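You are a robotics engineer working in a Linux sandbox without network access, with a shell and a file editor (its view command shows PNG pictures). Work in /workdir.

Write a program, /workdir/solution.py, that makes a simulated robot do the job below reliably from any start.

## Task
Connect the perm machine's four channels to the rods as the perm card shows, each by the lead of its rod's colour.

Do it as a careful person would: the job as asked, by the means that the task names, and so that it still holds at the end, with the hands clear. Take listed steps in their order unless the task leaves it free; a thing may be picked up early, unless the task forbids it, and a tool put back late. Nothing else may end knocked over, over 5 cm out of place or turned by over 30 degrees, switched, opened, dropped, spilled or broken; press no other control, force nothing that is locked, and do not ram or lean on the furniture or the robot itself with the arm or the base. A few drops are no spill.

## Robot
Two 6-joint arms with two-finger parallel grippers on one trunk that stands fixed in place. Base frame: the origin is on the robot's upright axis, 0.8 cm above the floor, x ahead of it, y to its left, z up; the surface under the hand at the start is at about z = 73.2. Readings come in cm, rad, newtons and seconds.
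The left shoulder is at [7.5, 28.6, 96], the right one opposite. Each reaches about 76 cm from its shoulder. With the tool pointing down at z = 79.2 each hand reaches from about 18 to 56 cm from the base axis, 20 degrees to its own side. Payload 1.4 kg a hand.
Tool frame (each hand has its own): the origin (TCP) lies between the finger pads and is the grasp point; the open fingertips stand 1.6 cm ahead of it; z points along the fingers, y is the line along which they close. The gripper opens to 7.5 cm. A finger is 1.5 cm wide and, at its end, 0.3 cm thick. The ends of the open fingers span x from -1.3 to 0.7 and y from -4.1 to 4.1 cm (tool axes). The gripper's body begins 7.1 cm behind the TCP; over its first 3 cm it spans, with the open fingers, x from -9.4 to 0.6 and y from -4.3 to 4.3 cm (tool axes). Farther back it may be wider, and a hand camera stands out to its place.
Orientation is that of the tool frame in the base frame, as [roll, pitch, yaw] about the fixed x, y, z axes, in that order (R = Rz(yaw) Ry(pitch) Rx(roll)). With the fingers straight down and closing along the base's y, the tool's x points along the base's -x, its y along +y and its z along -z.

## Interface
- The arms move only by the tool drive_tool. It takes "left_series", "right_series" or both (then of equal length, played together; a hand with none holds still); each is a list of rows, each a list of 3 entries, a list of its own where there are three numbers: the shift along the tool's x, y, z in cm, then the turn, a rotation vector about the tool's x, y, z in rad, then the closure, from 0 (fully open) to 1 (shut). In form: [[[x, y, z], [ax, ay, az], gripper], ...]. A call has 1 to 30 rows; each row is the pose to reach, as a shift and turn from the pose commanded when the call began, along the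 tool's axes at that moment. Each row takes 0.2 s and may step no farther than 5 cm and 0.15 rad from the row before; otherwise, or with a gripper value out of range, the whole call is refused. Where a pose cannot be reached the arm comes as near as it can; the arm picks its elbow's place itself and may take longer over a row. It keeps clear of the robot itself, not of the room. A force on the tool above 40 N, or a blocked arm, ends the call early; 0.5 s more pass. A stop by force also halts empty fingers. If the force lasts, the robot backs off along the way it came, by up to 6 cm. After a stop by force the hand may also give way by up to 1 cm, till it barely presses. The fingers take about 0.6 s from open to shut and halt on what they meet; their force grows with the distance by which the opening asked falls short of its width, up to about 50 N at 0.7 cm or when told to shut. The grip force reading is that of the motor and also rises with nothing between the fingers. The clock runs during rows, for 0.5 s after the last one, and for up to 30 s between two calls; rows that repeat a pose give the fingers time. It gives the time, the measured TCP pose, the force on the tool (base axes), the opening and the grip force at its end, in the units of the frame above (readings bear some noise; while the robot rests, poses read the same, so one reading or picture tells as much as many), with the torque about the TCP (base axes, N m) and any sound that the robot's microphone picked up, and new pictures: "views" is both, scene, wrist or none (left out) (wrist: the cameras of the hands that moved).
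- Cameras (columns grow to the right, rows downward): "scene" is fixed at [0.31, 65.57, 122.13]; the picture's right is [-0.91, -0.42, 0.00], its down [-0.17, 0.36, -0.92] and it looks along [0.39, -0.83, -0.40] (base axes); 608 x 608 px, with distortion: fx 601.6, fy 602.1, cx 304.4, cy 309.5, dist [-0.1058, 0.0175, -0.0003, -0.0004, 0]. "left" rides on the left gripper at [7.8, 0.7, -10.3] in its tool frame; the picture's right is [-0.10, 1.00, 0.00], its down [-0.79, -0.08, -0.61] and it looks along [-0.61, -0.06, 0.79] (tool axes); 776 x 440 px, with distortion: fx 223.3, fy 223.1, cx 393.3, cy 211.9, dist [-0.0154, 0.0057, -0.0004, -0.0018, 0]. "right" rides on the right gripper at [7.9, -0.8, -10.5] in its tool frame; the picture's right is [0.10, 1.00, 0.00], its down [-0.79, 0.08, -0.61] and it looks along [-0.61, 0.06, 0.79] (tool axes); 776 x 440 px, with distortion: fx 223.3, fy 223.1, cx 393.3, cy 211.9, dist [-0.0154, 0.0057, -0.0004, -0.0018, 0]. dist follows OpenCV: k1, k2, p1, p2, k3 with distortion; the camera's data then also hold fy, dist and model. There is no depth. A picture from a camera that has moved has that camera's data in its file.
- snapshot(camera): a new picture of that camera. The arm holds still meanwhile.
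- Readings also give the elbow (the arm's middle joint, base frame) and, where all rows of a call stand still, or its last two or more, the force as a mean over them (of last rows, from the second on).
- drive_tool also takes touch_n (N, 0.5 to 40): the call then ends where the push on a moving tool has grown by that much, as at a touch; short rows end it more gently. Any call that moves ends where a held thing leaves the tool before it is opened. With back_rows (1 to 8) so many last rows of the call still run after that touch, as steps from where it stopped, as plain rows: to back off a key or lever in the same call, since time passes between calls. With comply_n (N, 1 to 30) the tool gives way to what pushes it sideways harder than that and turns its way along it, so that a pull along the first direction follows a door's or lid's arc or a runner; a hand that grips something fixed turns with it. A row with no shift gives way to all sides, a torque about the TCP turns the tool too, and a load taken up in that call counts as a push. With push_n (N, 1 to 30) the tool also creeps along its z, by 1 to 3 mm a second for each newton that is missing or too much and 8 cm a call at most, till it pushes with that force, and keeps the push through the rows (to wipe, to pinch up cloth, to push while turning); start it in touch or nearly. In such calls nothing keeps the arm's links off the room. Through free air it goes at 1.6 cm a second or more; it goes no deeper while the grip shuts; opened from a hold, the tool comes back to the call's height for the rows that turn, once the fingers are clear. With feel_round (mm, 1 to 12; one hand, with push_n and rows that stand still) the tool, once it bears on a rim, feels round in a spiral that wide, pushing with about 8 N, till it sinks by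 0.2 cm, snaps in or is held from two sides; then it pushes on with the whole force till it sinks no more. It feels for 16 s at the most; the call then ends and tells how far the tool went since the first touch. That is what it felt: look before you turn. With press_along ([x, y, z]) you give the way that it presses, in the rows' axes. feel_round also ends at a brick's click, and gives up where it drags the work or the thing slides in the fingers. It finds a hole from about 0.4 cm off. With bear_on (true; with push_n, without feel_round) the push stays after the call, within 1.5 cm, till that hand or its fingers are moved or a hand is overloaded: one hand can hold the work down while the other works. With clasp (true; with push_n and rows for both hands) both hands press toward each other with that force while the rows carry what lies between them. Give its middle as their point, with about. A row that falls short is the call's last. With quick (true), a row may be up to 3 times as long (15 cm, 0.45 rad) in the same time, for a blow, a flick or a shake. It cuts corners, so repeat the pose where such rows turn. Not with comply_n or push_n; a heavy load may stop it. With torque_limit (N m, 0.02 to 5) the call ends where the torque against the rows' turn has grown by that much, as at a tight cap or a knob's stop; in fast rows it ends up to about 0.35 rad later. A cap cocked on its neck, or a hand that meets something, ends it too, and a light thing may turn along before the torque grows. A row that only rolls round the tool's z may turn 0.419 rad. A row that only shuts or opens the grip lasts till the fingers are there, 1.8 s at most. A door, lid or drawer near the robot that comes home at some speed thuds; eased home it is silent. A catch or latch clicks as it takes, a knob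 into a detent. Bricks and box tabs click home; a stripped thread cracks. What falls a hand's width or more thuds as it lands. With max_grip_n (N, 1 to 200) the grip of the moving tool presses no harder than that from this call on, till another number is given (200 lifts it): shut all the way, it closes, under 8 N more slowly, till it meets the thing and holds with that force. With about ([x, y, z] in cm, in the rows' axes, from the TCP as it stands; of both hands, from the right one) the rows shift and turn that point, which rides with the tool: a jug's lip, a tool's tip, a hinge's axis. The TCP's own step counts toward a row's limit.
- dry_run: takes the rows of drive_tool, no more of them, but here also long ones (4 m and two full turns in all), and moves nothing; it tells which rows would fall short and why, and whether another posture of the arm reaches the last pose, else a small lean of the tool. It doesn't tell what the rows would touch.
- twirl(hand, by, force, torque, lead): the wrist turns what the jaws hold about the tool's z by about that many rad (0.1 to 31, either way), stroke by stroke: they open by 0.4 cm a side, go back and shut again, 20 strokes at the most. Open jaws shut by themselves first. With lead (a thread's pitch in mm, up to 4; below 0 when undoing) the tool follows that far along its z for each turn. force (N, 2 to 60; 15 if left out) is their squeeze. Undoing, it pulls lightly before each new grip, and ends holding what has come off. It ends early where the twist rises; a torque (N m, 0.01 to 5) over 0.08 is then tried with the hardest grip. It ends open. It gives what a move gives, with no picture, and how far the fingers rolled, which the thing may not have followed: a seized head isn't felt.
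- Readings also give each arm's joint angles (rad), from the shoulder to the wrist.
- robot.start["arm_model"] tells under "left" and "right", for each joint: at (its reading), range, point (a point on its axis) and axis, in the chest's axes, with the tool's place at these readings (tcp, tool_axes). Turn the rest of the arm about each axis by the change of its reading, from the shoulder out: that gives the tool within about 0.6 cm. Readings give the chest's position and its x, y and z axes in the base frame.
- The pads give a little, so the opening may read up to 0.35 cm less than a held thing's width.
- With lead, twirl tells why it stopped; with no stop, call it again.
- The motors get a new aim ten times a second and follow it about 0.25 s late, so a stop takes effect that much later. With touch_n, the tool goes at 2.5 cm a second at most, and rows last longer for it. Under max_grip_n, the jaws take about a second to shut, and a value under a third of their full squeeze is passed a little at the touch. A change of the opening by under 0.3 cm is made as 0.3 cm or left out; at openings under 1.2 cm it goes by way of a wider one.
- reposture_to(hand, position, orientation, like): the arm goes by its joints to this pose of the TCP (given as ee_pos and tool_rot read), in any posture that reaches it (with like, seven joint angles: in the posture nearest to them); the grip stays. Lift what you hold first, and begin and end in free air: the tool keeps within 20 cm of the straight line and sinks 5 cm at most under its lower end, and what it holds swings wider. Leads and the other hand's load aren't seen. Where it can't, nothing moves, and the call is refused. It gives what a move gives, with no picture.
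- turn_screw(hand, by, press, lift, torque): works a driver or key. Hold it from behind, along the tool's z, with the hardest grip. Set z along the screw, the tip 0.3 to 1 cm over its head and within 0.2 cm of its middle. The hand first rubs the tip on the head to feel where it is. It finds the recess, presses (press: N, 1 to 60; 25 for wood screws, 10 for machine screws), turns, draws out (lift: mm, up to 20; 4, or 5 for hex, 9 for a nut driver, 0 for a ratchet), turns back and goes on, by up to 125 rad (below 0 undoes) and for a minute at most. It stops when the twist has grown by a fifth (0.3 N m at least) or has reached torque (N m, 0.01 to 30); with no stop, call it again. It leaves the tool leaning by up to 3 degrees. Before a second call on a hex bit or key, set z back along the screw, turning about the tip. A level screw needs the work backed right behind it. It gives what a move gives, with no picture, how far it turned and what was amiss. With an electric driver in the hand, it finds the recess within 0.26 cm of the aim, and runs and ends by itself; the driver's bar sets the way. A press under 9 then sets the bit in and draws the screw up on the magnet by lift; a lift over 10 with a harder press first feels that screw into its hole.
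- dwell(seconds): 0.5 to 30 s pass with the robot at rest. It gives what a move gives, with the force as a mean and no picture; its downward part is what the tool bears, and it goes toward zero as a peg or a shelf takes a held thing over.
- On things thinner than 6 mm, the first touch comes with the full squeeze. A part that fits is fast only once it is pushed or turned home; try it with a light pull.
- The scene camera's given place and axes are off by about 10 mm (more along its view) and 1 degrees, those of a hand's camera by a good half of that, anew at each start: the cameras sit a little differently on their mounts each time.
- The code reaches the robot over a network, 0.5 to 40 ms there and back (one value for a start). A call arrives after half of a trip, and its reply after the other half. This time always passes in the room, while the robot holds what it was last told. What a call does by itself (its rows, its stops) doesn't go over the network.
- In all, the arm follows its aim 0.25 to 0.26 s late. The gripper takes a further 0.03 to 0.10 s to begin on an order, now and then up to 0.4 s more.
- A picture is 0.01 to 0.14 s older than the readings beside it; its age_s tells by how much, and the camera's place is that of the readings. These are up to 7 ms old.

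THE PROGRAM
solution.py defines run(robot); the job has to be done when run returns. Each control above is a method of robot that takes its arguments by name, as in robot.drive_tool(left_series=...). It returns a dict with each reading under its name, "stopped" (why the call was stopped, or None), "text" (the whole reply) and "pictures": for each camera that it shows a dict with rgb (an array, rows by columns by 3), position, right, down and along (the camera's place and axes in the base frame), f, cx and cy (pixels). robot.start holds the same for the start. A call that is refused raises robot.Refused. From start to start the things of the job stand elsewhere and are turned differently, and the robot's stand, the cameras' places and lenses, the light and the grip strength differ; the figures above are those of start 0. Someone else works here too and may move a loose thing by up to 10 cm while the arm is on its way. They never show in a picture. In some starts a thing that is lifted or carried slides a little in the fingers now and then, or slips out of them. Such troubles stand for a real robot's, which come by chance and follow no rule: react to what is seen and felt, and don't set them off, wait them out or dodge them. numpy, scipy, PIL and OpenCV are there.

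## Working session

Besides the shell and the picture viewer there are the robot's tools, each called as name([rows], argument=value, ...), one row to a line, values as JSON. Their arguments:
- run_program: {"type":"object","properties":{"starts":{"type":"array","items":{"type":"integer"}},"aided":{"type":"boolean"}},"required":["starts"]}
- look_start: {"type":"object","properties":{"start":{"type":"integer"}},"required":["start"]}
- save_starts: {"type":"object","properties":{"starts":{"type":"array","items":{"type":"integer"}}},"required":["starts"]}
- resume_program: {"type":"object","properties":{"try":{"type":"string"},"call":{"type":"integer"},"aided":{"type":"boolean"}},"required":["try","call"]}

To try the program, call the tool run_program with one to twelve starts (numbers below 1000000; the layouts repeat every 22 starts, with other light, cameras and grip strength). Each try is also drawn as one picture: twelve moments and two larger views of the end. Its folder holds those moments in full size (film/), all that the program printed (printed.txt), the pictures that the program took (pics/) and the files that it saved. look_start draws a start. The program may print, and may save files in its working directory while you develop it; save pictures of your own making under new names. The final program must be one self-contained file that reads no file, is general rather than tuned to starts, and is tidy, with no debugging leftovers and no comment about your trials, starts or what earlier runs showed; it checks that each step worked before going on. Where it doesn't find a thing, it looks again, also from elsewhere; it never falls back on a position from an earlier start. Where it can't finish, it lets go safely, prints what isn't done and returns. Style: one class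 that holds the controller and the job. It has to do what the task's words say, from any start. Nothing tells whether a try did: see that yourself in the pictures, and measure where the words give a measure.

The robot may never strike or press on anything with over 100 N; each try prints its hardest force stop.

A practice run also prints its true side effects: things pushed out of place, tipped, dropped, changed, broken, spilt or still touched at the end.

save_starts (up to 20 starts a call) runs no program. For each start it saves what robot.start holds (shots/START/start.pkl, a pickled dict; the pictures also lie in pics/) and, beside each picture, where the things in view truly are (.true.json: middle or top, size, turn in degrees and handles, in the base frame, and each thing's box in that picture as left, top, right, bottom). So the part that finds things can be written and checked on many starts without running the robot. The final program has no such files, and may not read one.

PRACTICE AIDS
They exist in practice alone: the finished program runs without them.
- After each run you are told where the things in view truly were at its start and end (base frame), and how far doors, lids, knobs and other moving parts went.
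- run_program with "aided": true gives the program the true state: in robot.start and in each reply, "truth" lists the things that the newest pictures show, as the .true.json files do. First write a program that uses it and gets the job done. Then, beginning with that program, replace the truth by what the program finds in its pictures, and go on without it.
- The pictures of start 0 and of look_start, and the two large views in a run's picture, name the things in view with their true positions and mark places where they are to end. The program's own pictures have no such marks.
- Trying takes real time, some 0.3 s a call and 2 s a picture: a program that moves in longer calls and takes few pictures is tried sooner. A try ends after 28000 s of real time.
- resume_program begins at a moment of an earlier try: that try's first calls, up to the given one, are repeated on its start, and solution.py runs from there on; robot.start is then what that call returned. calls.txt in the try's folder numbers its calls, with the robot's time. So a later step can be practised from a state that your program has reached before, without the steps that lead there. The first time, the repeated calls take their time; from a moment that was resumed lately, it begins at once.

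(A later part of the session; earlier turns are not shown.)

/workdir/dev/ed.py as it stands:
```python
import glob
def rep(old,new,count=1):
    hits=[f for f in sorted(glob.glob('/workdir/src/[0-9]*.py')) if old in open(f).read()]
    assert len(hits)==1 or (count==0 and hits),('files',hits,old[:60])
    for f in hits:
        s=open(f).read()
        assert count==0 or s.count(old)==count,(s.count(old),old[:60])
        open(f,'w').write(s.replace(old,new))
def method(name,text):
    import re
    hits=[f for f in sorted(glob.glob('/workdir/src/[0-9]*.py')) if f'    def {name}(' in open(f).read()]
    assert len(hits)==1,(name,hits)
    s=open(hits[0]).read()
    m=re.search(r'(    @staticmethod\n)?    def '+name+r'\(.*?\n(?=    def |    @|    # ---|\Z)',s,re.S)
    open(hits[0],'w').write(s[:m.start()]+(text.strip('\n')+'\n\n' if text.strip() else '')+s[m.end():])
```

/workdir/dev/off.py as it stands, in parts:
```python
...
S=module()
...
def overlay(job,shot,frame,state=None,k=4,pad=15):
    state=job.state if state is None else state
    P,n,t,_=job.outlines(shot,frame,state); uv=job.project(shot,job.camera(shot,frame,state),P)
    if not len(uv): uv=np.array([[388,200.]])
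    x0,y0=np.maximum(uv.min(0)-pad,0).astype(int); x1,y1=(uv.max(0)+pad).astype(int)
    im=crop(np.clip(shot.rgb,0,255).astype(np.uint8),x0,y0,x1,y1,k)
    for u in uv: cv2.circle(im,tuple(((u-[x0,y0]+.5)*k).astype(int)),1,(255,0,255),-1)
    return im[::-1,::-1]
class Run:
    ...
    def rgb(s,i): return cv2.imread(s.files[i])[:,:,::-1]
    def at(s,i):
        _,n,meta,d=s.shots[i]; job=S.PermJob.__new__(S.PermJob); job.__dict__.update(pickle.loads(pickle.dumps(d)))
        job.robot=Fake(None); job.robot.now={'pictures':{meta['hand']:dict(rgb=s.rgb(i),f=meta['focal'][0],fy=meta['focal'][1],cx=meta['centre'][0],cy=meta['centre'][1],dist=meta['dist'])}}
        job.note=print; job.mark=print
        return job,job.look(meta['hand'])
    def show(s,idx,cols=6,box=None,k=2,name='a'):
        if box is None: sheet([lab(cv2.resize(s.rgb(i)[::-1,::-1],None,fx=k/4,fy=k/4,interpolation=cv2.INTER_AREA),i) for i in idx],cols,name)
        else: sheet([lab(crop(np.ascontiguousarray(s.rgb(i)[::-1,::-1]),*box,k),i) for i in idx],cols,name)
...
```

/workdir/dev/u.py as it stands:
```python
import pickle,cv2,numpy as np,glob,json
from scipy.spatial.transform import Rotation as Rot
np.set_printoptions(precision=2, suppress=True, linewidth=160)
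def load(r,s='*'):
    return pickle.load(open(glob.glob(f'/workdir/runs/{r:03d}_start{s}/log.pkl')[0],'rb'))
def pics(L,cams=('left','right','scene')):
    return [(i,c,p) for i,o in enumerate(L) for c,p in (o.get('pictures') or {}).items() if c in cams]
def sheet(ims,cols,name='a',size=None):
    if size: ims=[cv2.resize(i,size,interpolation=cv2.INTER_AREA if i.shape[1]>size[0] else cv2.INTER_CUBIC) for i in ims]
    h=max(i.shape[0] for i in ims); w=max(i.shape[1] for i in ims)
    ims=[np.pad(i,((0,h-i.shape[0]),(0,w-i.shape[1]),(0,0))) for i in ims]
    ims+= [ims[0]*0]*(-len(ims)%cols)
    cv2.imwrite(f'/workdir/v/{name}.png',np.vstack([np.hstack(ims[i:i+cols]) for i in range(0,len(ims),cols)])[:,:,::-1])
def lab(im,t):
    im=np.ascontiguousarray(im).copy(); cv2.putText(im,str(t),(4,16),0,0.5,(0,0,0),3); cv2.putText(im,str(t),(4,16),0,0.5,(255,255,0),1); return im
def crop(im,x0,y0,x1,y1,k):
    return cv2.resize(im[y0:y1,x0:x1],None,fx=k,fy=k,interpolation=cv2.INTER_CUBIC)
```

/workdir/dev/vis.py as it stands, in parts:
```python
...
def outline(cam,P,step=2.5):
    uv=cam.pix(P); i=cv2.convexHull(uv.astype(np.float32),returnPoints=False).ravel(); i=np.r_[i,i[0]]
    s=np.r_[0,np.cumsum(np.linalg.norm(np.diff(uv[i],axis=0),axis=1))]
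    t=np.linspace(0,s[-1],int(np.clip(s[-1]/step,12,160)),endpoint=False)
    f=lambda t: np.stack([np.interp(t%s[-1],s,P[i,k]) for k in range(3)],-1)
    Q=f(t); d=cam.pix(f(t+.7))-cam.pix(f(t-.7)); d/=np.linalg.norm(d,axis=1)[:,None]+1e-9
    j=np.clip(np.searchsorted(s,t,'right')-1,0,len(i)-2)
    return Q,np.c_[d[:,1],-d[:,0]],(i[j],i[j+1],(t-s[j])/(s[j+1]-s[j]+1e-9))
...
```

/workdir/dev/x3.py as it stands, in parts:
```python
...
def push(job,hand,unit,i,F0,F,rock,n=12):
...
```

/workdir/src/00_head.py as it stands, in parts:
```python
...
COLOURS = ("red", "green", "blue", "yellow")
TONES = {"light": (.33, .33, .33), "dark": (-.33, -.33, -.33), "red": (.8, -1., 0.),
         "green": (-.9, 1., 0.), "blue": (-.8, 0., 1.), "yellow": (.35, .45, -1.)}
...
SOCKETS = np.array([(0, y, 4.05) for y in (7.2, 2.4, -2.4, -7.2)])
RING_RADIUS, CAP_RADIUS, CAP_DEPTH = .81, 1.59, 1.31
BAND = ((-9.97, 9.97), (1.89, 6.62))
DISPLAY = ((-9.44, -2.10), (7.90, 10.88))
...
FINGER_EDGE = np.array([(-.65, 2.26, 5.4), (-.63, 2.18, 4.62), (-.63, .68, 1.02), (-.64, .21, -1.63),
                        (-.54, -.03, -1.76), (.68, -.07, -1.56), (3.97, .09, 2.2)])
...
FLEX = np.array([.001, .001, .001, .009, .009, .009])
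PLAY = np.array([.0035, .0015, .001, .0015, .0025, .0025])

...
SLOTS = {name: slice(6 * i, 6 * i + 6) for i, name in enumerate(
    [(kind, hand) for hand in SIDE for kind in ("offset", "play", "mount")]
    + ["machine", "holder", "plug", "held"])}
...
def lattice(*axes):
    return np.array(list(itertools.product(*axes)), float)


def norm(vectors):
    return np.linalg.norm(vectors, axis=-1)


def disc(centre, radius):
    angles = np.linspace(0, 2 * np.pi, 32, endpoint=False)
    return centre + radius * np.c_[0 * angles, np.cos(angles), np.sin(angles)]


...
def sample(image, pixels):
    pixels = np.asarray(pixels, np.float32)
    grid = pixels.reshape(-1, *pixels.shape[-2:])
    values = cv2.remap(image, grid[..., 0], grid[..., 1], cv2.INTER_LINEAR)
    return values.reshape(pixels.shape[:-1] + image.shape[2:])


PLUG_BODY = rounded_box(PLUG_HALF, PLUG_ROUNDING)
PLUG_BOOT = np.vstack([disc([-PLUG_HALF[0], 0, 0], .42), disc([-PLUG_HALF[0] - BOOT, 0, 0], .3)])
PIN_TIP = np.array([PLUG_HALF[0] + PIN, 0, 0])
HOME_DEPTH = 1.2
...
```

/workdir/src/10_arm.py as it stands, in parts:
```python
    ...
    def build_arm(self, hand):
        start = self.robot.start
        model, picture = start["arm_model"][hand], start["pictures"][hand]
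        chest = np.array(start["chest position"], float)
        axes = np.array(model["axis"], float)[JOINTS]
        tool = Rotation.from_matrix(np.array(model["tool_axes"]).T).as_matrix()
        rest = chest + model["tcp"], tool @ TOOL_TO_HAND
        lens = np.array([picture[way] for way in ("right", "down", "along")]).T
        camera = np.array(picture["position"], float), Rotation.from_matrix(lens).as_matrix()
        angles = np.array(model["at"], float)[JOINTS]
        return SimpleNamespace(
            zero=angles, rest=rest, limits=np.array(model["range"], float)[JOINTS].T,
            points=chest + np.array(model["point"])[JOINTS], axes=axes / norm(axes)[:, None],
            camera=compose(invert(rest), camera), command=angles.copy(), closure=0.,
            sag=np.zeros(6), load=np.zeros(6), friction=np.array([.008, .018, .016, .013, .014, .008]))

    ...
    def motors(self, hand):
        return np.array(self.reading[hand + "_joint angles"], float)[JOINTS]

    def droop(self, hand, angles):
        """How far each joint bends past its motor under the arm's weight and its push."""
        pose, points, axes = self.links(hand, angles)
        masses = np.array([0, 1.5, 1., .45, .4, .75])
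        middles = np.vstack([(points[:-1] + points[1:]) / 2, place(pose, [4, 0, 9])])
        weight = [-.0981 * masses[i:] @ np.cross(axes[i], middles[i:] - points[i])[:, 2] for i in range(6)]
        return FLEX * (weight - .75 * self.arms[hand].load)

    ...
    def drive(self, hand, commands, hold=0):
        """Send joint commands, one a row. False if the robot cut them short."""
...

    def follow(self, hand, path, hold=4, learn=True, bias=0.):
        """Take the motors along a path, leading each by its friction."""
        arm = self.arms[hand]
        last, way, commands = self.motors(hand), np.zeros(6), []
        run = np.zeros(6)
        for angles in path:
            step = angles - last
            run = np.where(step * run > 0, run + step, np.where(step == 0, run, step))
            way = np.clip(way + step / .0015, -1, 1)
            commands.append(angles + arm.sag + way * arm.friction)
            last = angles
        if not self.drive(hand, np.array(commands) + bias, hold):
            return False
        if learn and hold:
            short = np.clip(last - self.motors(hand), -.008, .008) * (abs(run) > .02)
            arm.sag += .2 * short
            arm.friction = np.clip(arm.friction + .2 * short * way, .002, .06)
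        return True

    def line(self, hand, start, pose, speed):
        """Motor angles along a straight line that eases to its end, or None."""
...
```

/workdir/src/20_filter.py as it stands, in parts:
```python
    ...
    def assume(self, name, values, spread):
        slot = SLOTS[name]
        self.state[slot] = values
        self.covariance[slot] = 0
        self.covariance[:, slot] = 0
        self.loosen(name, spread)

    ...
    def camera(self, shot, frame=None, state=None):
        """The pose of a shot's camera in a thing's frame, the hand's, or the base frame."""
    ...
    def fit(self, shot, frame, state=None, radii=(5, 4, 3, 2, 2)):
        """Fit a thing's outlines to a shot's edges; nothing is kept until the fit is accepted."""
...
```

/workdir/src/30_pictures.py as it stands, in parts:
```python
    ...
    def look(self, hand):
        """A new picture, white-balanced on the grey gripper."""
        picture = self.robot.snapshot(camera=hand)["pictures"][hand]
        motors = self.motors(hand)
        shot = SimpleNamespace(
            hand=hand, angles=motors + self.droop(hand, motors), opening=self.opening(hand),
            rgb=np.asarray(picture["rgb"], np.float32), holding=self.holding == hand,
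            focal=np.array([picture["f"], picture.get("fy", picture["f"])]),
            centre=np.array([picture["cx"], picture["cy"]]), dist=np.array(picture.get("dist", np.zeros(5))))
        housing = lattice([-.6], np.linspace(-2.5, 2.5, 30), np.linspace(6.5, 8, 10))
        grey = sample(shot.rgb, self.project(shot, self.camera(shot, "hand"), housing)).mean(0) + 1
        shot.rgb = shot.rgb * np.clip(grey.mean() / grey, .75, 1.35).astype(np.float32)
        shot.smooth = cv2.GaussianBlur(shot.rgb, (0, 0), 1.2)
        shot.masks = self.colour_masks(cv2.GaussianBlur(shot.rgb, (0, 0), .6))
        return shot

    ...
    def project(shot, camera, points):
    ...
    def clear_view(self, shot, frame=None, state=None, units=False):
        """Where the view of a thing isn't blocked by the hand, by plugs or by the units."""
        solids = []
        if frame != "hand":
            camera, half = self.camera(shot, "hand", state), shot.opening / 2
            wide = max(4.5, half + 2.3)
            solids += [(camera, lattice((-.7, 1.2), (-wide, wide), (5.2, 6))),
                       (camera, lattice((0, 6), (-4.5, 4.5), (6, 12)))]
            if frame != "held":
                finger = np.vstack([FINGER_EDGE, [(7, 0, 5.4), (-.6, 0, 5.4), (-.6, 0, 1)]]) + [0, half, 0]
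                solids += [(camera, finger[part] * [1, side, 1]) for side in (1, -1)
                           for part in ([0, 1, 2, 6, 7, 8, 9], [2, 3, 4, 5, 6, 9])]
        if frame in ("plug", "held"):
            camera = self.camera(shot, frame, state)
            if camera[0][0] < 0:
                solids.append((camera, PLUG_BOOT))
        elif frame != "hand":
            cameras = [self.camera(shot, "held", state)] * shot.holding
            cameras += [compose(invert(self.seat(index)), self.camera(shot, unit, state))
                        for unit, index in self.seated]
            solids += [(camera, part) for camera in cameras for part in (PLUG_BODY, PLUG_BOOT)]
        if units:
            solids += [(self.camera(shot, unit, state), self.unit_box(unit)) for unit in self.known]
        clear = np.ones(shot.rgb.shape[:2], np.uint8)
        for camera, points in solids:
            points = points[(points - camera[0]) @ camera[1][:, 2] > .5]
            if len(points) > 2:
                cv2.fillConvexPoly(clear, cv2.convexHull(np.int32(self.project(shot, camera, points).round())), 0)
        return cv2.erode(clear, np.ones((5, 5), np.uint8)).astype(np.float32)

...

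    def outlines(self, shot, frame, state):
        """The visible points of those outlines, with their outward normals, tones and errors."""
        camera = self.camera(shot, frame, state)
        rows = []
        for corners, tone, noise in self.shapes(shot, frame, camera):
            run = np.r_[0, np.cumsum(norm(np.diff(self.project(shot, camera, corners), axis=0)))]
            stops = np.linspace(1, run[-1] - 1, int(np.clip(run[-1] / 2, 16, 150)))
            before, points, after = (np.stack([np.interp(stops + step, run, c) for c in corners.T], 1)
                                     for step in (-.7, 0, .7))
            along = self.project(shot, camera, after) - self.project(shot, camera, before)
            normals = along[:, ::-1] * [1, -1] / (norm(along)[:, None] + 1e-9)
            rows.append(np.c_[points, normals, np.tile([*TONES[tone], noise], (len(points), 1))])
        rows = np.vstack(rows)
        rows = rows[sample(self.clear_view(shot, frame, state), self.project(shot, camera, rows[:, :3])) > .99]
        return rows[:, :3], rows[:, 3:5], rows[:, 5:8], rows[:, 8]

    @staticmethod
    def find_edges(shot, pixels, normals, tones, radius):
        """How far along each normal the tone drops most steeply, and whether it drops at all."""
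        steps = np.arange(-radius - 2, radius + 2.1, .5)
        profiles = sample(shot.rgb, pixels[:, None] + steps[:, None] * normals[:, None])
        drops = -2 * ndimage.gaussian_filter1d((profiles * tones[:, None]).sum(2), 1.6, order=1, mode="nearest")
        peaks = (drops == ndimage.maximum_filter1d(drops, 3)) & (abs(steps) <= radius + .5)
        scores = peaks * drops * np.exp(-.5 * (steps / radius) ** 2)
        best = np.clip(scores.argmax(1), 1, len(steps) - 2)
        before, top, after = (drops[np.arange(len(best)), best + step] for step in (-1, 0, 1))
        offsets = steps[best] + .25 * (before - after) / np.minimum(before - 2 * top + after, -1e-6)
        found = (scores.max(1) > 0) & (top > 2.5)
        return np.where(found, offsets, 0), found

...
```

View /workdir/v/a.png

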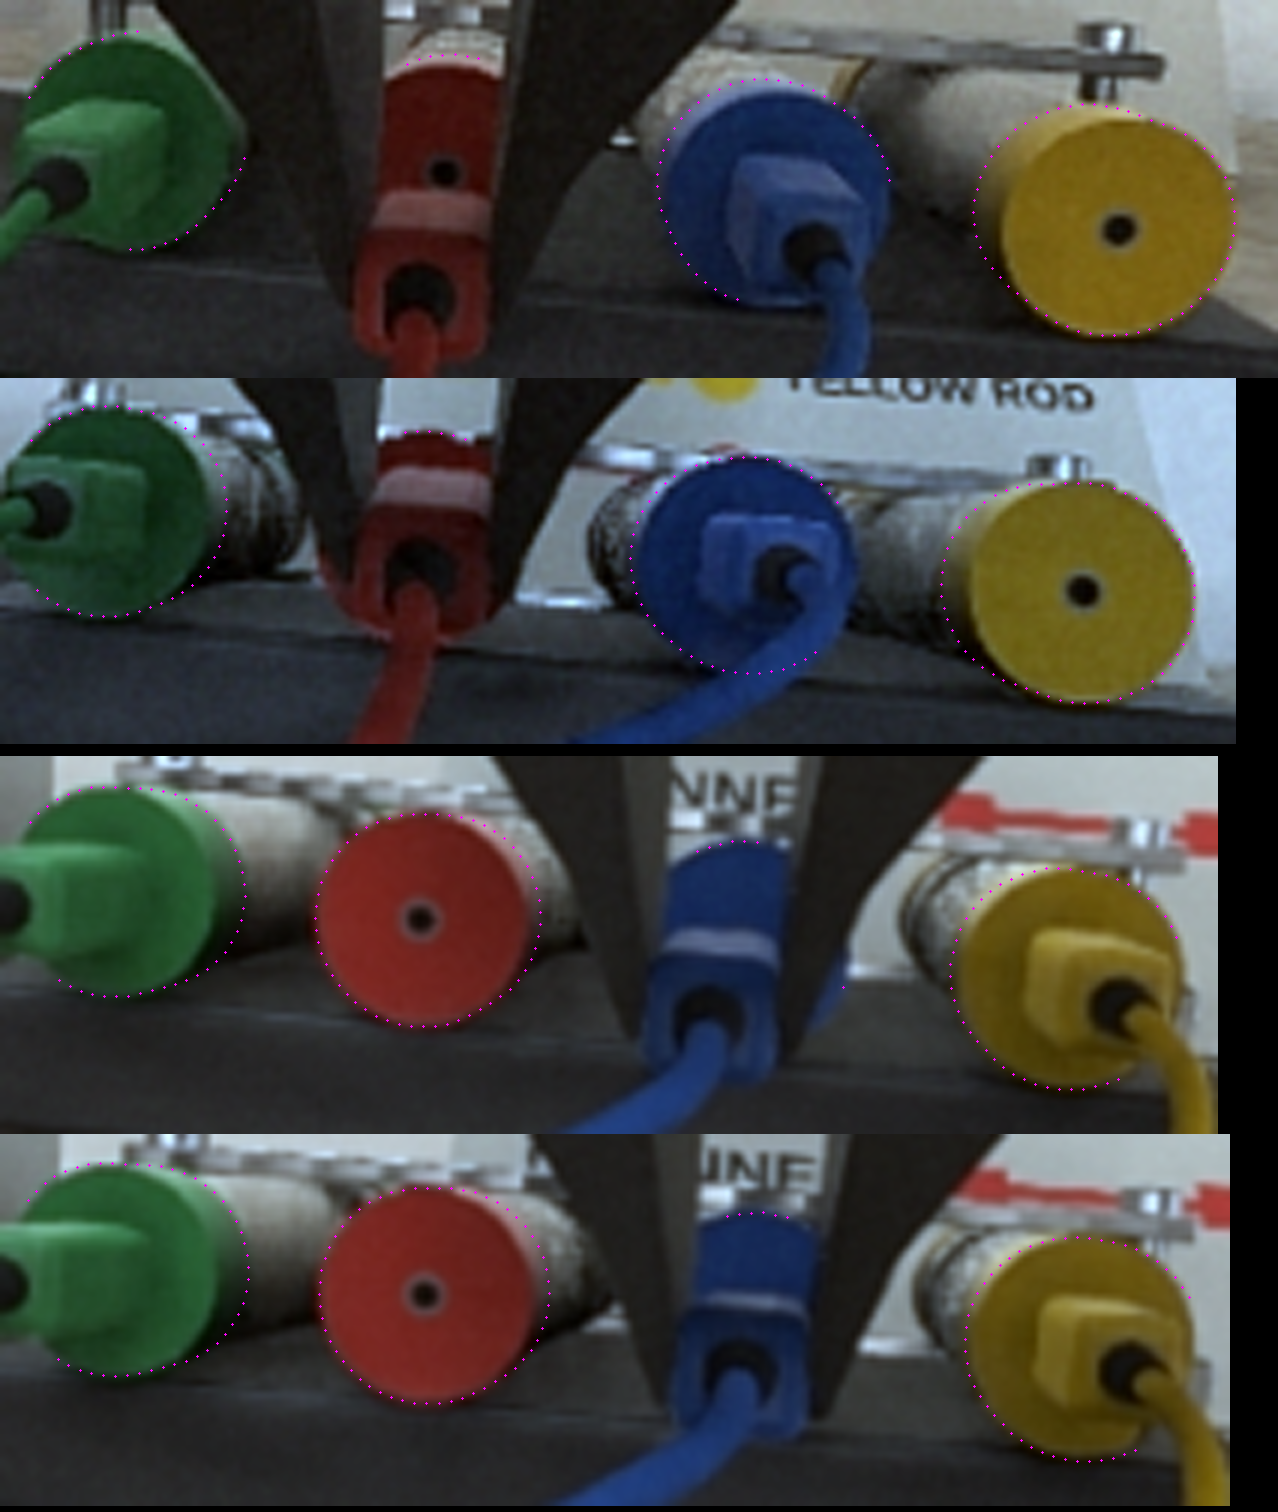

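```bash
cd /workdir/dev; cat > t15.py <<'E'
from off import *
ims=[]
T={'red':(1,-1.3,.3),'green':(-.65,1,-.35),'blue':(-.5,-.5,1),'yellow':(.4,.6,-1)}
for st,idx in ((0,[17,31,58,98,111,119,99,100]),(2,[30,52,53,54,110,111,112,135])):
    R=Run(11,st); g=0
    for i in range(7,13):
        job,shot=R.at(i); housing = S.lattice([-.6], np.linspace(-2.5, 2.5, 30), np.linspace(6.5, 8, 10))
        x=S.sample(np.float32(R.rgb(i)), job.project(shot, job.camera(shot, "hand"), housing)).mean(0); g=g+x; print(x,x/x.mean())
    for i in idx:
        job,shot=R.at(i); rgb=np.float32(R.rgb(i)*g.mean()/g)
        t=((rgb/255)**2.2)@np.array(T[job.colour]); box=(360,225-22*(st==2),410,275-22*(st==2))
        t=t[::-1,::-1]; c=t[box[1]:box[3],box[0]:box[2]]; t=np.uint8(np.clip(60+190*t/np.percentile(c,97),0,255))
        ims+=[lab(crop(np.uint8(np.clip(rgb,0,255))[::-1,::-1].copy(),*box,4),f'{st}:{i}'),crop(np.dstack([t]*3),*box,4)]
sheet(ims,8)
E
python t15.py
```

```text
[47.6  41.36 37.98] [1.12 0.98 0.9 ]
[43.11 37.4  34.54] [1.12 0.98 0.9 ]
[36.74 31.8  29.46] [1.12 0.97 0.9 ]
[30.39 25.87 23.56] [1.14 0.97 0.89]
[57.8  51.1  47.83] [1.11 0.98 0.92]
[55.91 49.4  46.19] [1.11 0.98 0.91]
[48.29 40.1  34.9 ] [1.18 0.98 0.85]
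[44.54 37.48 33.08] [1.16 0.98 0.86]
[48.62 40.25 34.64] [1.18 0.98 0.84]
[39.77 33.15 28.45] [1.18 0.98 0.84]
[34.51 28.53 23.91] [1.19 0.98 0.83]
[70.86 60.62 53.56] [1.15 0.98 0.87]
```

View /workdir/v/a.png

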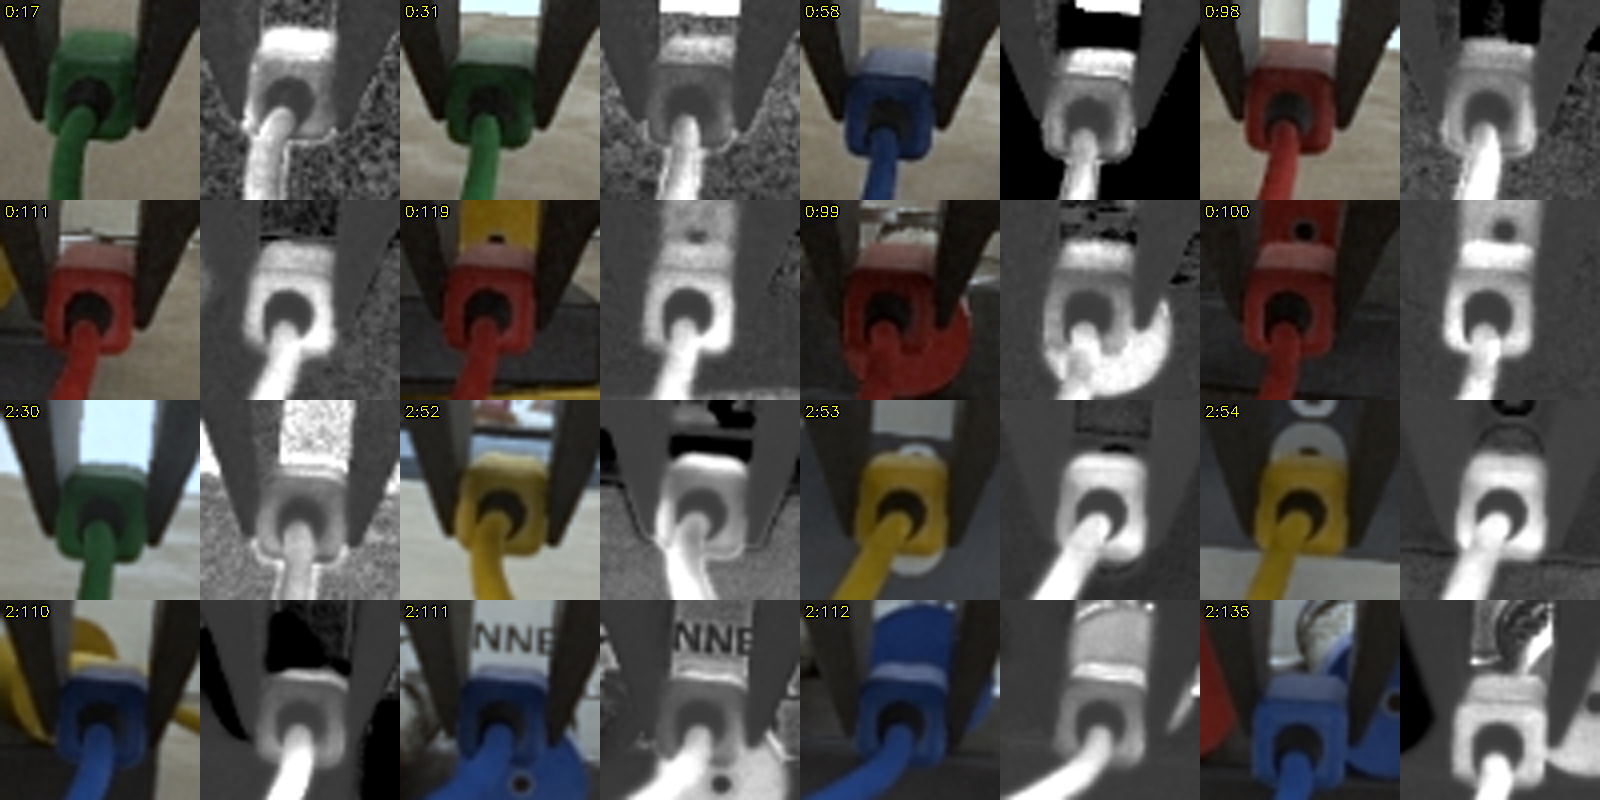

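```bash
cd /workdir/dev; cat > pushes.py <<'E'
import sys,glob,re
for d in sorted(glob.glob(f'/workdir/runs/{int(sys.argv[1]):03d}_start{sys.argv[2] if len(sys.argv)>2 else "*"}')):
    print(d.split('/')[-1]); o=''; n=0
    for l in open(d+'/notes.txt'):
        if 'STEP' in l and 'NO STEP' not in l: st=re.search(r"\('(machine|holder)', (\d)",l); st=l.split("'")[1][0]+l.split("'")[3][0].upper()+st.group(1)[0]+st.group(2); n=0
        if '] line up' in l: lu=re.search(r'up (\[.*?\])',l).group(1); n+=1
        if 'MARK lined' in l:
            if o: print(o)
            o=f"  {l.split()[0][1:]} {st} n{n} {lu}"; n=0
        if '] gauge' in l: o+=' '+re.search(r'gauge \[\s*(\S+)',l).group(1)
        if '] press' in l: o+=f' F{l.split()[-1]}'
        if 'SOUND' in l and o: o+=' '+l.split("'")[3].upper()
        if 'STOP' in l and o: o+=' stop'
    print(o)
E
python pushes.py 11; grep gauge ../runs/011_start2/notes.txt | head -24 | cut -c1-150
```

```text
011_start0
  c52 gRm1 n3 [-0.38  0.13  0.  ] 0.37 F8 0.77 F12 0.91 F15 0.97 F18 1.15 F20 SNAP 1.42
  c89 gRh0 n3 [-0.51 -0.03 -0.08] 0.12 0.32 F8 0.54 F12 0.6 F15 0.64 F18 0.97 F20 SNAP 1.24
  c124 bRm0 n3 [-0.4  -0.02 -0.01] 0.21 0.28 F8 0.66 F12 0.78 F15 0.88 F18 SNAP 1.3
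  c160 bRh2 n3 [-0.57  0.07 -0.04] 0.29 F8 0.68 F12 0.72 F15 1.2 F18 SNAP 1.18
  c230 rRm3 n3 [-0.29  0.14  0.03] 0.35 F8 0.75 F12 0.88 F15 0.92 F18 1.13 F20 SNAP 1.27
  c390 rRh1 n5 [-0.42  0.02  0.14] -0.29 -0.28 -0.34
  c414 rRh1 n8 [-0.43  0.11  0.25] -0.21 -0.24 -0.2
  c434 rRh1 n6 [-0.48  0.14 -0.25] -0.26 -0.23 -0.24
  c522 rRh1 n3 [-0.47 -0.02  0.05] -0.09 -0.12 -0.15
  c534 rRh1 n2 [-0.42 -0.05  0.26] 0.39 F8 0.63 F12 0.68 F15 0.77 F18 0.85 F20 0.88 F22 stop 0.88 F24 stop 0.95 F26 stop SNAP 1.21
011_start2
  c53 gRm1 n3 [-0.57  0.08  0.12] -0.36 -0.39 0.28 F8 0.47 F12 SNAP 0.91
  c95 gRh0 n8 [-1.79 -0.35 -0.02] 0.1 0.14 0.16 F8 0.49 F12 0.48 F15 0.45 F18 0.74 F20 SNAP 1.1
  c173 yRm2 n3 [-0.36  0.09  0.01] 0.62 F8 1.07 F12 1.2 F15 1.26 F18 SNAP 1.62
  c204 yRh3 n3 [-0.16  0.03  0.1 ] 0.59 F8 0.9 F12 2.02 F15 1.23 F18 1.26 F20 1.42 F22 SNAP 1.91
  c255 bLm0 n3 [-0.38 -0.02 -0.08] 0.22 0.39 F8 0.56 F12 0.7 F15 SNAP 1.08
  c426 bRh2 n3 [-0.75  0.02 -0.02] -0.03 0.05 0.08 F8 0.38 F12 0.48 F15 0.56 F18 SNAP 0.78
[c56 p22 123s] gauge [-0.36  0.27 -0.26] unit [56.55  1.91  0.06] [0.85 0.5  0.09] F [-2.3, 2.0, -1.6]
[c58 p23 126s] gauge [-0.39  0.25 -0.25] unit [56.55  1.81  0.03] [ 0.87  0.55 -0.03] F [1.1, 6.0, -2.6]
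[c60 p24 129s] gauge [ 0.28 -0.01  0.  ] unit [56.53  1.78  0.02] [ 0.76  0.68 -0.02] F [-1.5, 0.3, -4.5]
[c62 p25 132s] gauge [ 0.47 -0.01  0.02] unit [56.58  1.7  -0.  ] [ 0.74  0.74 -0.1 ] F [-4.2, 1.9, -3.7]
[c64 p26 136s] gauge [ 0.91 -0.    0.06] unit [56.49  1.64 -0.14] [ 0.66  0.85 -0.21] F [-8.4, 2.2, -3.2]
[c98 p39 191s] gauge [0.1  0.06 0.1 ] unit [ 53.35 -22.48  -0.03] [-1.03  0.52 -0.25] F [-1.8, 1.4, -2.1]
[c100 p40 194s] gauge [0.14 0.06 0.12] unit [ 53.35 -22.51   0.01] [-1.1   0.71 -0.29] F [-1.0, 2.2, -2.3]
[c102 p41 197s] gauge [0.16 0.06 0.11] unit [ 53.32 -22.53  -0.1 ] [-1.19  0.5  -0.25] F [-3.1, 1.5, -2.9]
[c104 p42 201s] gauge [0.49 0.03 0.08] unit [ 53.28 -22.48  -0.07] [-0.78 -0.64 -0.09] F [-3.2, 2.3, -5.9]
[c106 p43 204s] gauge [0.48 0.07 0.11] unit [ 54.03 -21.97   0.02] [-4.39 -0.44 -0.44] F [0.8, 4.4, -10.8]
[c108 p44 207s] gauge [0.45 0.07 0.13] unit [ 55.12 -21.62   0.1 ] [-8.38  0.2   0.41] F [-1.9, 4.2, -11.6]
[c110 p45 211s] gauge [0.74 0.04 0.11] unit [ 54.95 -21.59  -0.22] [-8.28  1.6  -0.51] F [-15.7, 2.8, -5.6]
[c112 p46 214s] gauge [1.1  0.05 0.12] unit [ 54.96 -21.67  -0.29] [-8.2   1.26 -0.66] F [-14.5, 3.8, -6.6]
[c176 p68 326s] gauge [ 0.62  0.07 -0.08] unit [56.54  1.78  0.07] [1.01 0.   0.09] F [3.4, 4.5, -4.0]
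[c178 p69 329s] gauge [ 1.07  0.05 -0.09] unit [56.46  1.7  -0.05] [ 0.98  0.29 -0.02] F [-2.4, 3.6, -4.1]
[c180 p70 333s] gauge [ 1.2   0.05 -0.1 ] unit [56.47  1.52 -0.19] [ 0.81  0.44 -0.17] F [-7.1, 3.5, -4.0]
[c182 p71 336s] gauge [ 1.26  0.04 -0.1 ] unit [56.38  1.52 -0.25] [ 0.85  0.62 -0.31] F [-8.7, 3.2, -4.2]
[c184 p72 339s] gauge [ 1.62  0.04 -0.05] unit [56.41  1.53 -0.2 ] [ 0.85  0.63 -0.24] F [-8.5, 5.4, -6.6]
[c207 p80 378s] gauge [ 0.59  0.03 -0.14] unit [ 55.44 -21.41  -0.11] [-8.22 -2.2  -0.36] F [0.6, 1.3, -4.9]
[c209 p81 381s] gauge [ 0.9   0.03 -0.21] unit [ 55.46 -21.45  -0.15] [-8.07 -3.27 -0.58] F [-0.8, 1.7, -6.3]
[c211 p82 385s] gauge [ 2.02 -0.57  0.33] unit [ 55.46 -21.45  -0.15] [-8.07 -3.27 -0.58] F [-1.9, 0.7, -9.3]
[c213 p83 388s] gauge [ 1.23 -0.07 -0.16] unit [ 55.66 -22.17  -0.34] [-3.95 -2.01 -0.42] F [-7.2, 0.3, -7.5]
[c215 p84 392s] gauge [ 1.26 -0.02 -0.1 ] unit [ 55.74 -22.21  -0.41] [-3.25 -2.43 -0.2 ] F [-9.4, 1.7, -10.1]
[c217 p85 395s] gauge [ 1.42  0.01 -0.15] unit [ 55.77 -22.26  -0.4 ] [-3.7  -3.34 -0.44] F [-13.4, 1.2, -8.9]
```

```bash
cd /workdir/dev; cp -r ../src ../src_v1; python - <<'E'
from ed import *
# backlash
rep("PLAY = np.array([.0035, .0015, .001, .0015, .0025, .0025])","BACKLASH = np.array([.0028, 0, 0, 0, .001, .001])\nPLAY = np.array([.0025, .0015, .001, .0015, .0025, .0025])")
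rep("""closure=0.,
            sag=np.zeros(6), load=np.zeros(6), friction=np.array([.008, .018, .016, .013, .014, .008]))""",
"""closure=0., grey=np.ones(3),
            sag=np.zeros(6), load=np.zeros(6), lash=np.zeros(6),
            friction=np.array([.008, .02, .016, .013, .014, .008]))""")
rep('''"""How far each joint bends past its motor under the arm's weight and its push."""''','''"""How far each joint lies from its motor, by backlash, the arm's weight and its push."""''')
rep("return FLEX * (weight - .75 * self.arms[hand].load)","return self.arms[hand].lash + FLEX * (weight - .75 * self.arms[hand].load)")
method("follow",'''
    def follow(self, hand, path, hold=4, learn=True, bias=0.):
        """Take the motors along a path, leading each by its friction and backlash."""
        arm = self.arms[hand]
        last, way, run, commands = self.motors(hand), np.zeros(6), np.zeros(6), []
        slack = arm.lash
        for angles in path:
            step, last = angles - last, angles
            run = np.where(step * run > 0, run + step, np.where(step == 0, run, step))
            way = np.clip(way + step / .0015, -1, 1)
            arm.lash = np.clip(arm.lash - 2 * step, -BACKLASH, BACKLASH)
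            commands.append(angles + slack - arm.lash + arm.sag + way * arm.friction)
        if not self.drive(hand, np.array(commands) + bias, hold):
            return False
        if learn and hold > 2:
            short = np.clip(last + slack - arm.lash - self.motors(hand), -.008, .008) * (abs(run) > .02)
            arm.sag += .2 * short
            arm.friction = np.clip(arm.friction + .2 * short * way, .002, .06)
        return True
''')
# white balance
rep("""        grey = sample(shot.rgb, self.project(shot, self.camera(shot, "hand"), housing)).mean(0) + 1
""","""        grey = self.arms[hand].grey
        grey += sample(shot.rgb, self.project(shot, self.camera(shot, "hand"), housing)).mean(0)
""")
rep("holding=self.holding == hand,","holding=self.holding == hand, backdrop=None,")
rep("""        if frame in ("plug", "held"):
            camera = self.camera(shot, frame, state)
            if camera[0][0] < 0:
                solids.append((camera, PLUG_BOOT))
        elif frame != "hand":
""","""        if frame not in ("hand", "plug", "held"):
""")
method("shapes",'''
    def solids(self, shot, frame, camera):
        """A thing's parts as (points, tone inside, error of an edge in pixels, test for edges that count).

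        Glossy faces lose their colour at a grazing angle, so of a part seen end on only the near end counts.
        """
        def end_on(point):
            return (point - camera[0])[0] > .9 * norm(point - camera[0])

        if frame == "machine":
            return ([(disc(socket, RING_RADIUS), TONES["light"], .6, None) for socket in SOCKETS]
                    + [(lattice([0], *panel), TONES["dark"], .8, None) for panel in (BAND, DISPLAY)])
        if frame == "holder":
            return [(CAP + socket, TONES[colour], 1., (lambda x, y, z: x < .2) if end_on(socket) else None)
                    for socket, colour in zip(SOCKETS, self.rods)]
        tone = TONES[self.colour]
        if camera[0][0] > -.7 * norm(camera[0]):
            return [(PLUG_BODY, tone, .9, None)]
        reach = -.9 if end_on(0) else 2
        parts = [(PLUG_BODY, tone, .9, lambda x, y, z: (x < reach) & ((z > -.4) | (abs(y) > .4))),
                 (PLUG_BOOT[:32], np.subtract(TONES["dark"], tone), .9, lambda x, y, z: z > -.1)]
        if frame == "held" and shot.backdrop and end_on(0):
            tone = TONES["light"] if shot.backdrop == "holder" else tone
            parts.append((PLUG_BODY, tone, .7, lambda x, y, z: (x > 0) & (z > .5) & (abs(y) < .45)))
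        return parts

    def shapes(self, shot, frame, camera):
        """The same, with each part's points cut down to the corners of its outline."""
        if frame == "hand":
            edge = FINGER_EDGE + [0, shot.opening / 2, 0]
            return [(corners, TONES["dark"], 1.2, None) for corners in (edge[::-1], edge * [1, -1, 1])]
        shapes = []
        for points, *rest in self.solids(shot, frame, camera):
            rim = cv2.convexHull(np.float32(self.project(shot, camera, points)), returnPoints=False).ravel()
            shapes.append((points[np.r_[rim, rim[0]]], *rest))
        return shapes
''')
method("outlines",'''
    def outlines(self, shot, frame, state):
        """The visible points of those outlines, with their outward normals, tones and errors."""
        camera = self.camera(shot, frame, state)
        rows = []
        for corners, tone, noise, counts in self.shapes(shot, frame, camera):
            run = np.r_[0, np.cumsum(norm(np.diff(self.project(shot, camera, corners), axis=0)))]
            stops = np.linspace(1, run[-1] - 1, int(np.clip(run[-1] / 2, 16, 150)))
            before, points, after = (np.stack([np.interp(stops + step, run, c) for c in corners.T], 1)
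                                     for step in (-.7, 0, .7))
            along = self.project(shot, camera, after) - self.project(shot, camera, before)
            normals = along[:, ::-1] * [1, -1] / (norm(along)[:, None] + 1e-9)
            part = np.c_[points, normals, np.tile([*tone, noise], (len(points), 1))]
            rows.append(part[counts(*points.T)] if counts else part)
        rows = np.vstack(rows)
        pixels = self.project(shot, camera, rows[:, :3])
        visible = sample(self.clear_view(shot, frame, state), pixels) > .99
        for colour in COLOURS:
            if frame == "machine" or frame == "plug" and colour != self.colour:
                visible &= sample(shot.masks[colour], pixels - rows[:, 3:5]) < .3
        rows = rows[visible]
        return rows[:, :3], rows[:, 3:5], rows[:, 5:8], rows[:, 8]
''')
rep("PIN_TIP = np.array","CAP = np.vstack([disc([x, 0, 0], CAP_RADIUS) for x in (0, CAP_DEPTH)])\nPIN_TIP = np.array")
rep("found = (scores.max(1) > 0) & (top > 2.5)","found = (scores.max(1) > 0) & (top > max(2., .2 * np.median(top)))")
E
cat > t17.py <<'E'
from off import *
import re
ims=[]
for st in (0,2):
    R=Run(11,st); L=open(R.dir+'/notes.txt').read().splitlines()
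    P=lambda l:int(re.search(r' p(\d+)',l).group(1))
    for l in L:
        if 'STEP' in l: unit='holder' if 'holder' in l else 'machine'
        if 'width' in l:
            if P(l)>205: break
            first=R.at(P(l)+1)[0].state[S.SLOTS['held']].copy(); print(); print(st,P(l),unit,first[[0,2,4]],end=' | '); n=0
        if '] line up' in l or "doesn't show" in l:
            n+=1
            if n not in (2,3): continue
            job,shot=R.at(P(l)); shot.backdrop=unit
            job.assume('held',first,[.2,.06,.2,.015,.08,.015]); r=job.fit(shot,'held',radii=(3,3,2,2)); u=job.fit(shot,unit)
            print(r.count,round(r.match,2),r.state[S.SLOTS['held']][[0,2,4]],'u',u.count,round(u.match,2),end=' | ')
            if n==3: ims.append(lab(overlay(job,shot,'held',r.state,k=5,pad=8),f'{st}:{P(l)}'))
sheet(ims,8)
E
python - <<'E'
s=open('off.py').read()
s=s.replace("job.note=print; job.mark=print\n","""job.note=print; job.mark=print
        for a in job.arms.values():
            if not hasattr(a,'grey'): a.grey=np.array([1.15,.98,.88])*400; a.lash=np.zeros(6)
""")
open('off.py','w').write(s)
E
python t17.py
```

```text
0 16 machine [ 0.21 -1.44  0.79] | 39 0.87 [ 0.22 -1.58  0.75] u 280 1.0 | 39 0.95 [ 0.22 -1.58  0.76] u 311 1.0 | 
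0 30 holder [ 0.1  -1.51  0.8 ] | 38 0.97 [ 0.11 -1.62  0.76] u 137 0.92 | 38 0.97 [ 0.09 -1.6   0.76] u 180 0.84 | 
0 44 machine [ 0.12 -1.73  0.79] | 37 0.68 [ 0.07 -1.87  0.84] u 306 1.0 | 37 0.89 [ 0.06 -1.97  0.78] u 325 1.0 | 
0 57 holder [ 0.05 -1.76  0.81] | 38 0.97 [ 0.01 -1.81  0.75] u 112 0.77 | 38 1.0 [ 0.01 -1.81  0.76] u 118 0.87 | 
0 83 machine [ 0.11 -1.72  0.76] | 37 1.0 [ 0.15 -1.72  0.75] u 147 0.99 | 38 1.0 [ 0.15 -1.75  0.76] u 155 1.0 | 
0 97 holder [ 0.11 -1.69  0.78] | 37 1.0 [ 0.1  -1.74  0.75] u 92 0.85 | 38 1.0 [ 0.09 -1.73  0.75] u 105 0.87 | 
0 110 holder [ 0.12 -1.71  0.77] | 38 1.0 [ 0.11 -1.79  0.76] u 93 0.81 | 38 0.95 [ 0.09 -1.76  0.76] u 81 0.68 | 
0 118 holder [-0.12 -1.57  0.78] | 39 0.87 [-0.04 -1.53  0.78] u 94 0.72 | 
0 125 holder [-0.22 -1.59  0.79] | 38 0.84 [-0.11 -1.53  0.76] u 92 0.7 | 
0 132 holder [-0.13 -1.61  0.78] | 39 0.82 [-0.02 -1.56  0.77] u 90 0.7 | 
0 139 holder [-0.03 -1.62  0.78] | 39 0.97 [-0.01 -1.63  0.77] u 97 0.84 | 38 0.97 [ 0.01 -1.66  0.76] u 104 0.82 | 
0 172 holder [-0.08 -1.52  0.79] | 39 1.0 [-0.07 -1.54  0.77] u 100 0.83 | 39 0.87 [-0.09 -1.51  0.77] u 87 0.74 | 
0 180 holder [ 0.2  -1.66  0.68] | 
0 185 holder [-0.11 -1.31  0.01] | 
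0 190 holder [ 0.08 -1.68  0.76] | 38 1.0 [ 0.11 -1.64  0.76] u 95 0.81 | 38 1.0 [ 0.11 -1.64  0.75] u 104 0.89 | 
2 17 machine [-0.07 -1.4   0.81] | 42 0.93 [-0.17 -1.42  0.76] u 306 1.0 | 41 0.98 [-0.19 -1.38  0.75] u 329 1.0 | 
2 29 holder [ 0.04 -1.63  0.82] | 39 0.95 [ 0.08 -1.65  0.76] u 183 0.81 | 39 0.87 [ 0.09 -1.65  0.76] u 199 0.88 | 
2 51 machine [ 0.2  -1.56  0.79] | 39 0.92 [ 0.29 -1.72  0.77] u 226 1.0 | 37 1.0 [ 0.28 -1.72  0.78] u 240 0.99 | 
2 63 machine [ 0.2  -1.68  0.81] | 38 1.0 [ 0.25 -1.83  0.81] u 234 1.0 | 38 1.0 [ 0.23 -1.81  0.82] u 242 0.98 | 
2 75 holder [ 0.03 -1.75  0.81] | 38 0.97 [ 0.2  -1.67  0.79] u 148 0.85 | 39 0.87 [ 0.21 -1.68  0.79] u 182 0.81 | 
2 93 machine [ 0.09 -1.8   0.82] | 34 0.62 [ 0.05 -1.89  0.81] u 240 1.0 | 33 0.91 [ 0.06 -1.96  0.77] u 263 1.0 | 
2 105 holder [ 0.04 -1.27  0.03] | 
2 109 holder [ 0.09 -1.63  0.78] | 38 0.97 [ 0.1  -1.72  0.76] u 104 0.83 | 
2 115 holder [-0.1  -1.63  0.8 ] | 39 0.95 [-0.05 -1.59  0.76] u 115 0.78 | 
2 122 holder [ 0.1  -1.67  0.83] | 39 0.97 [ 0.14 -1.64  0.79] u 104 0.86 | 40 0.98 [ 0.14 -1.63  0.79] u 113 0.85 | 
2 134 holder [-0.09 -1.63  0.7 ] | 
2 139 holder [ 0.1  -1.61  0.8 ] | 39 0.97 [ 0.14 -1.62  0.76] u 97 0.8 | 39 0.97 [ 0.15 -1.63  0.76] u 104 0.79 | 
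2 146 holder [-0.26 -1.65  0.72] | 
2 150 holder [-0.05 -1.53  0.81] | 39 0.95 [-0.07 -1.58  0.77] u 111 0.83 | 39 0.95 [-0.08 -1.56  0.77] u 114 0.78 | 
2 170 holder [ 0.05 -1.24 -0.  ] | 
2 174 holder [ 0.04 -1.21  0.01] | 
2 182 holder [ 0.11 -1.26  0.01] | 
2 188 machine [ 0.   -1.11  0.  ] | 
2 196 holder [ 0.15 -1.43  0.35] | 
2 204 holder [ 0.17 -1.21  0.01] | 
```

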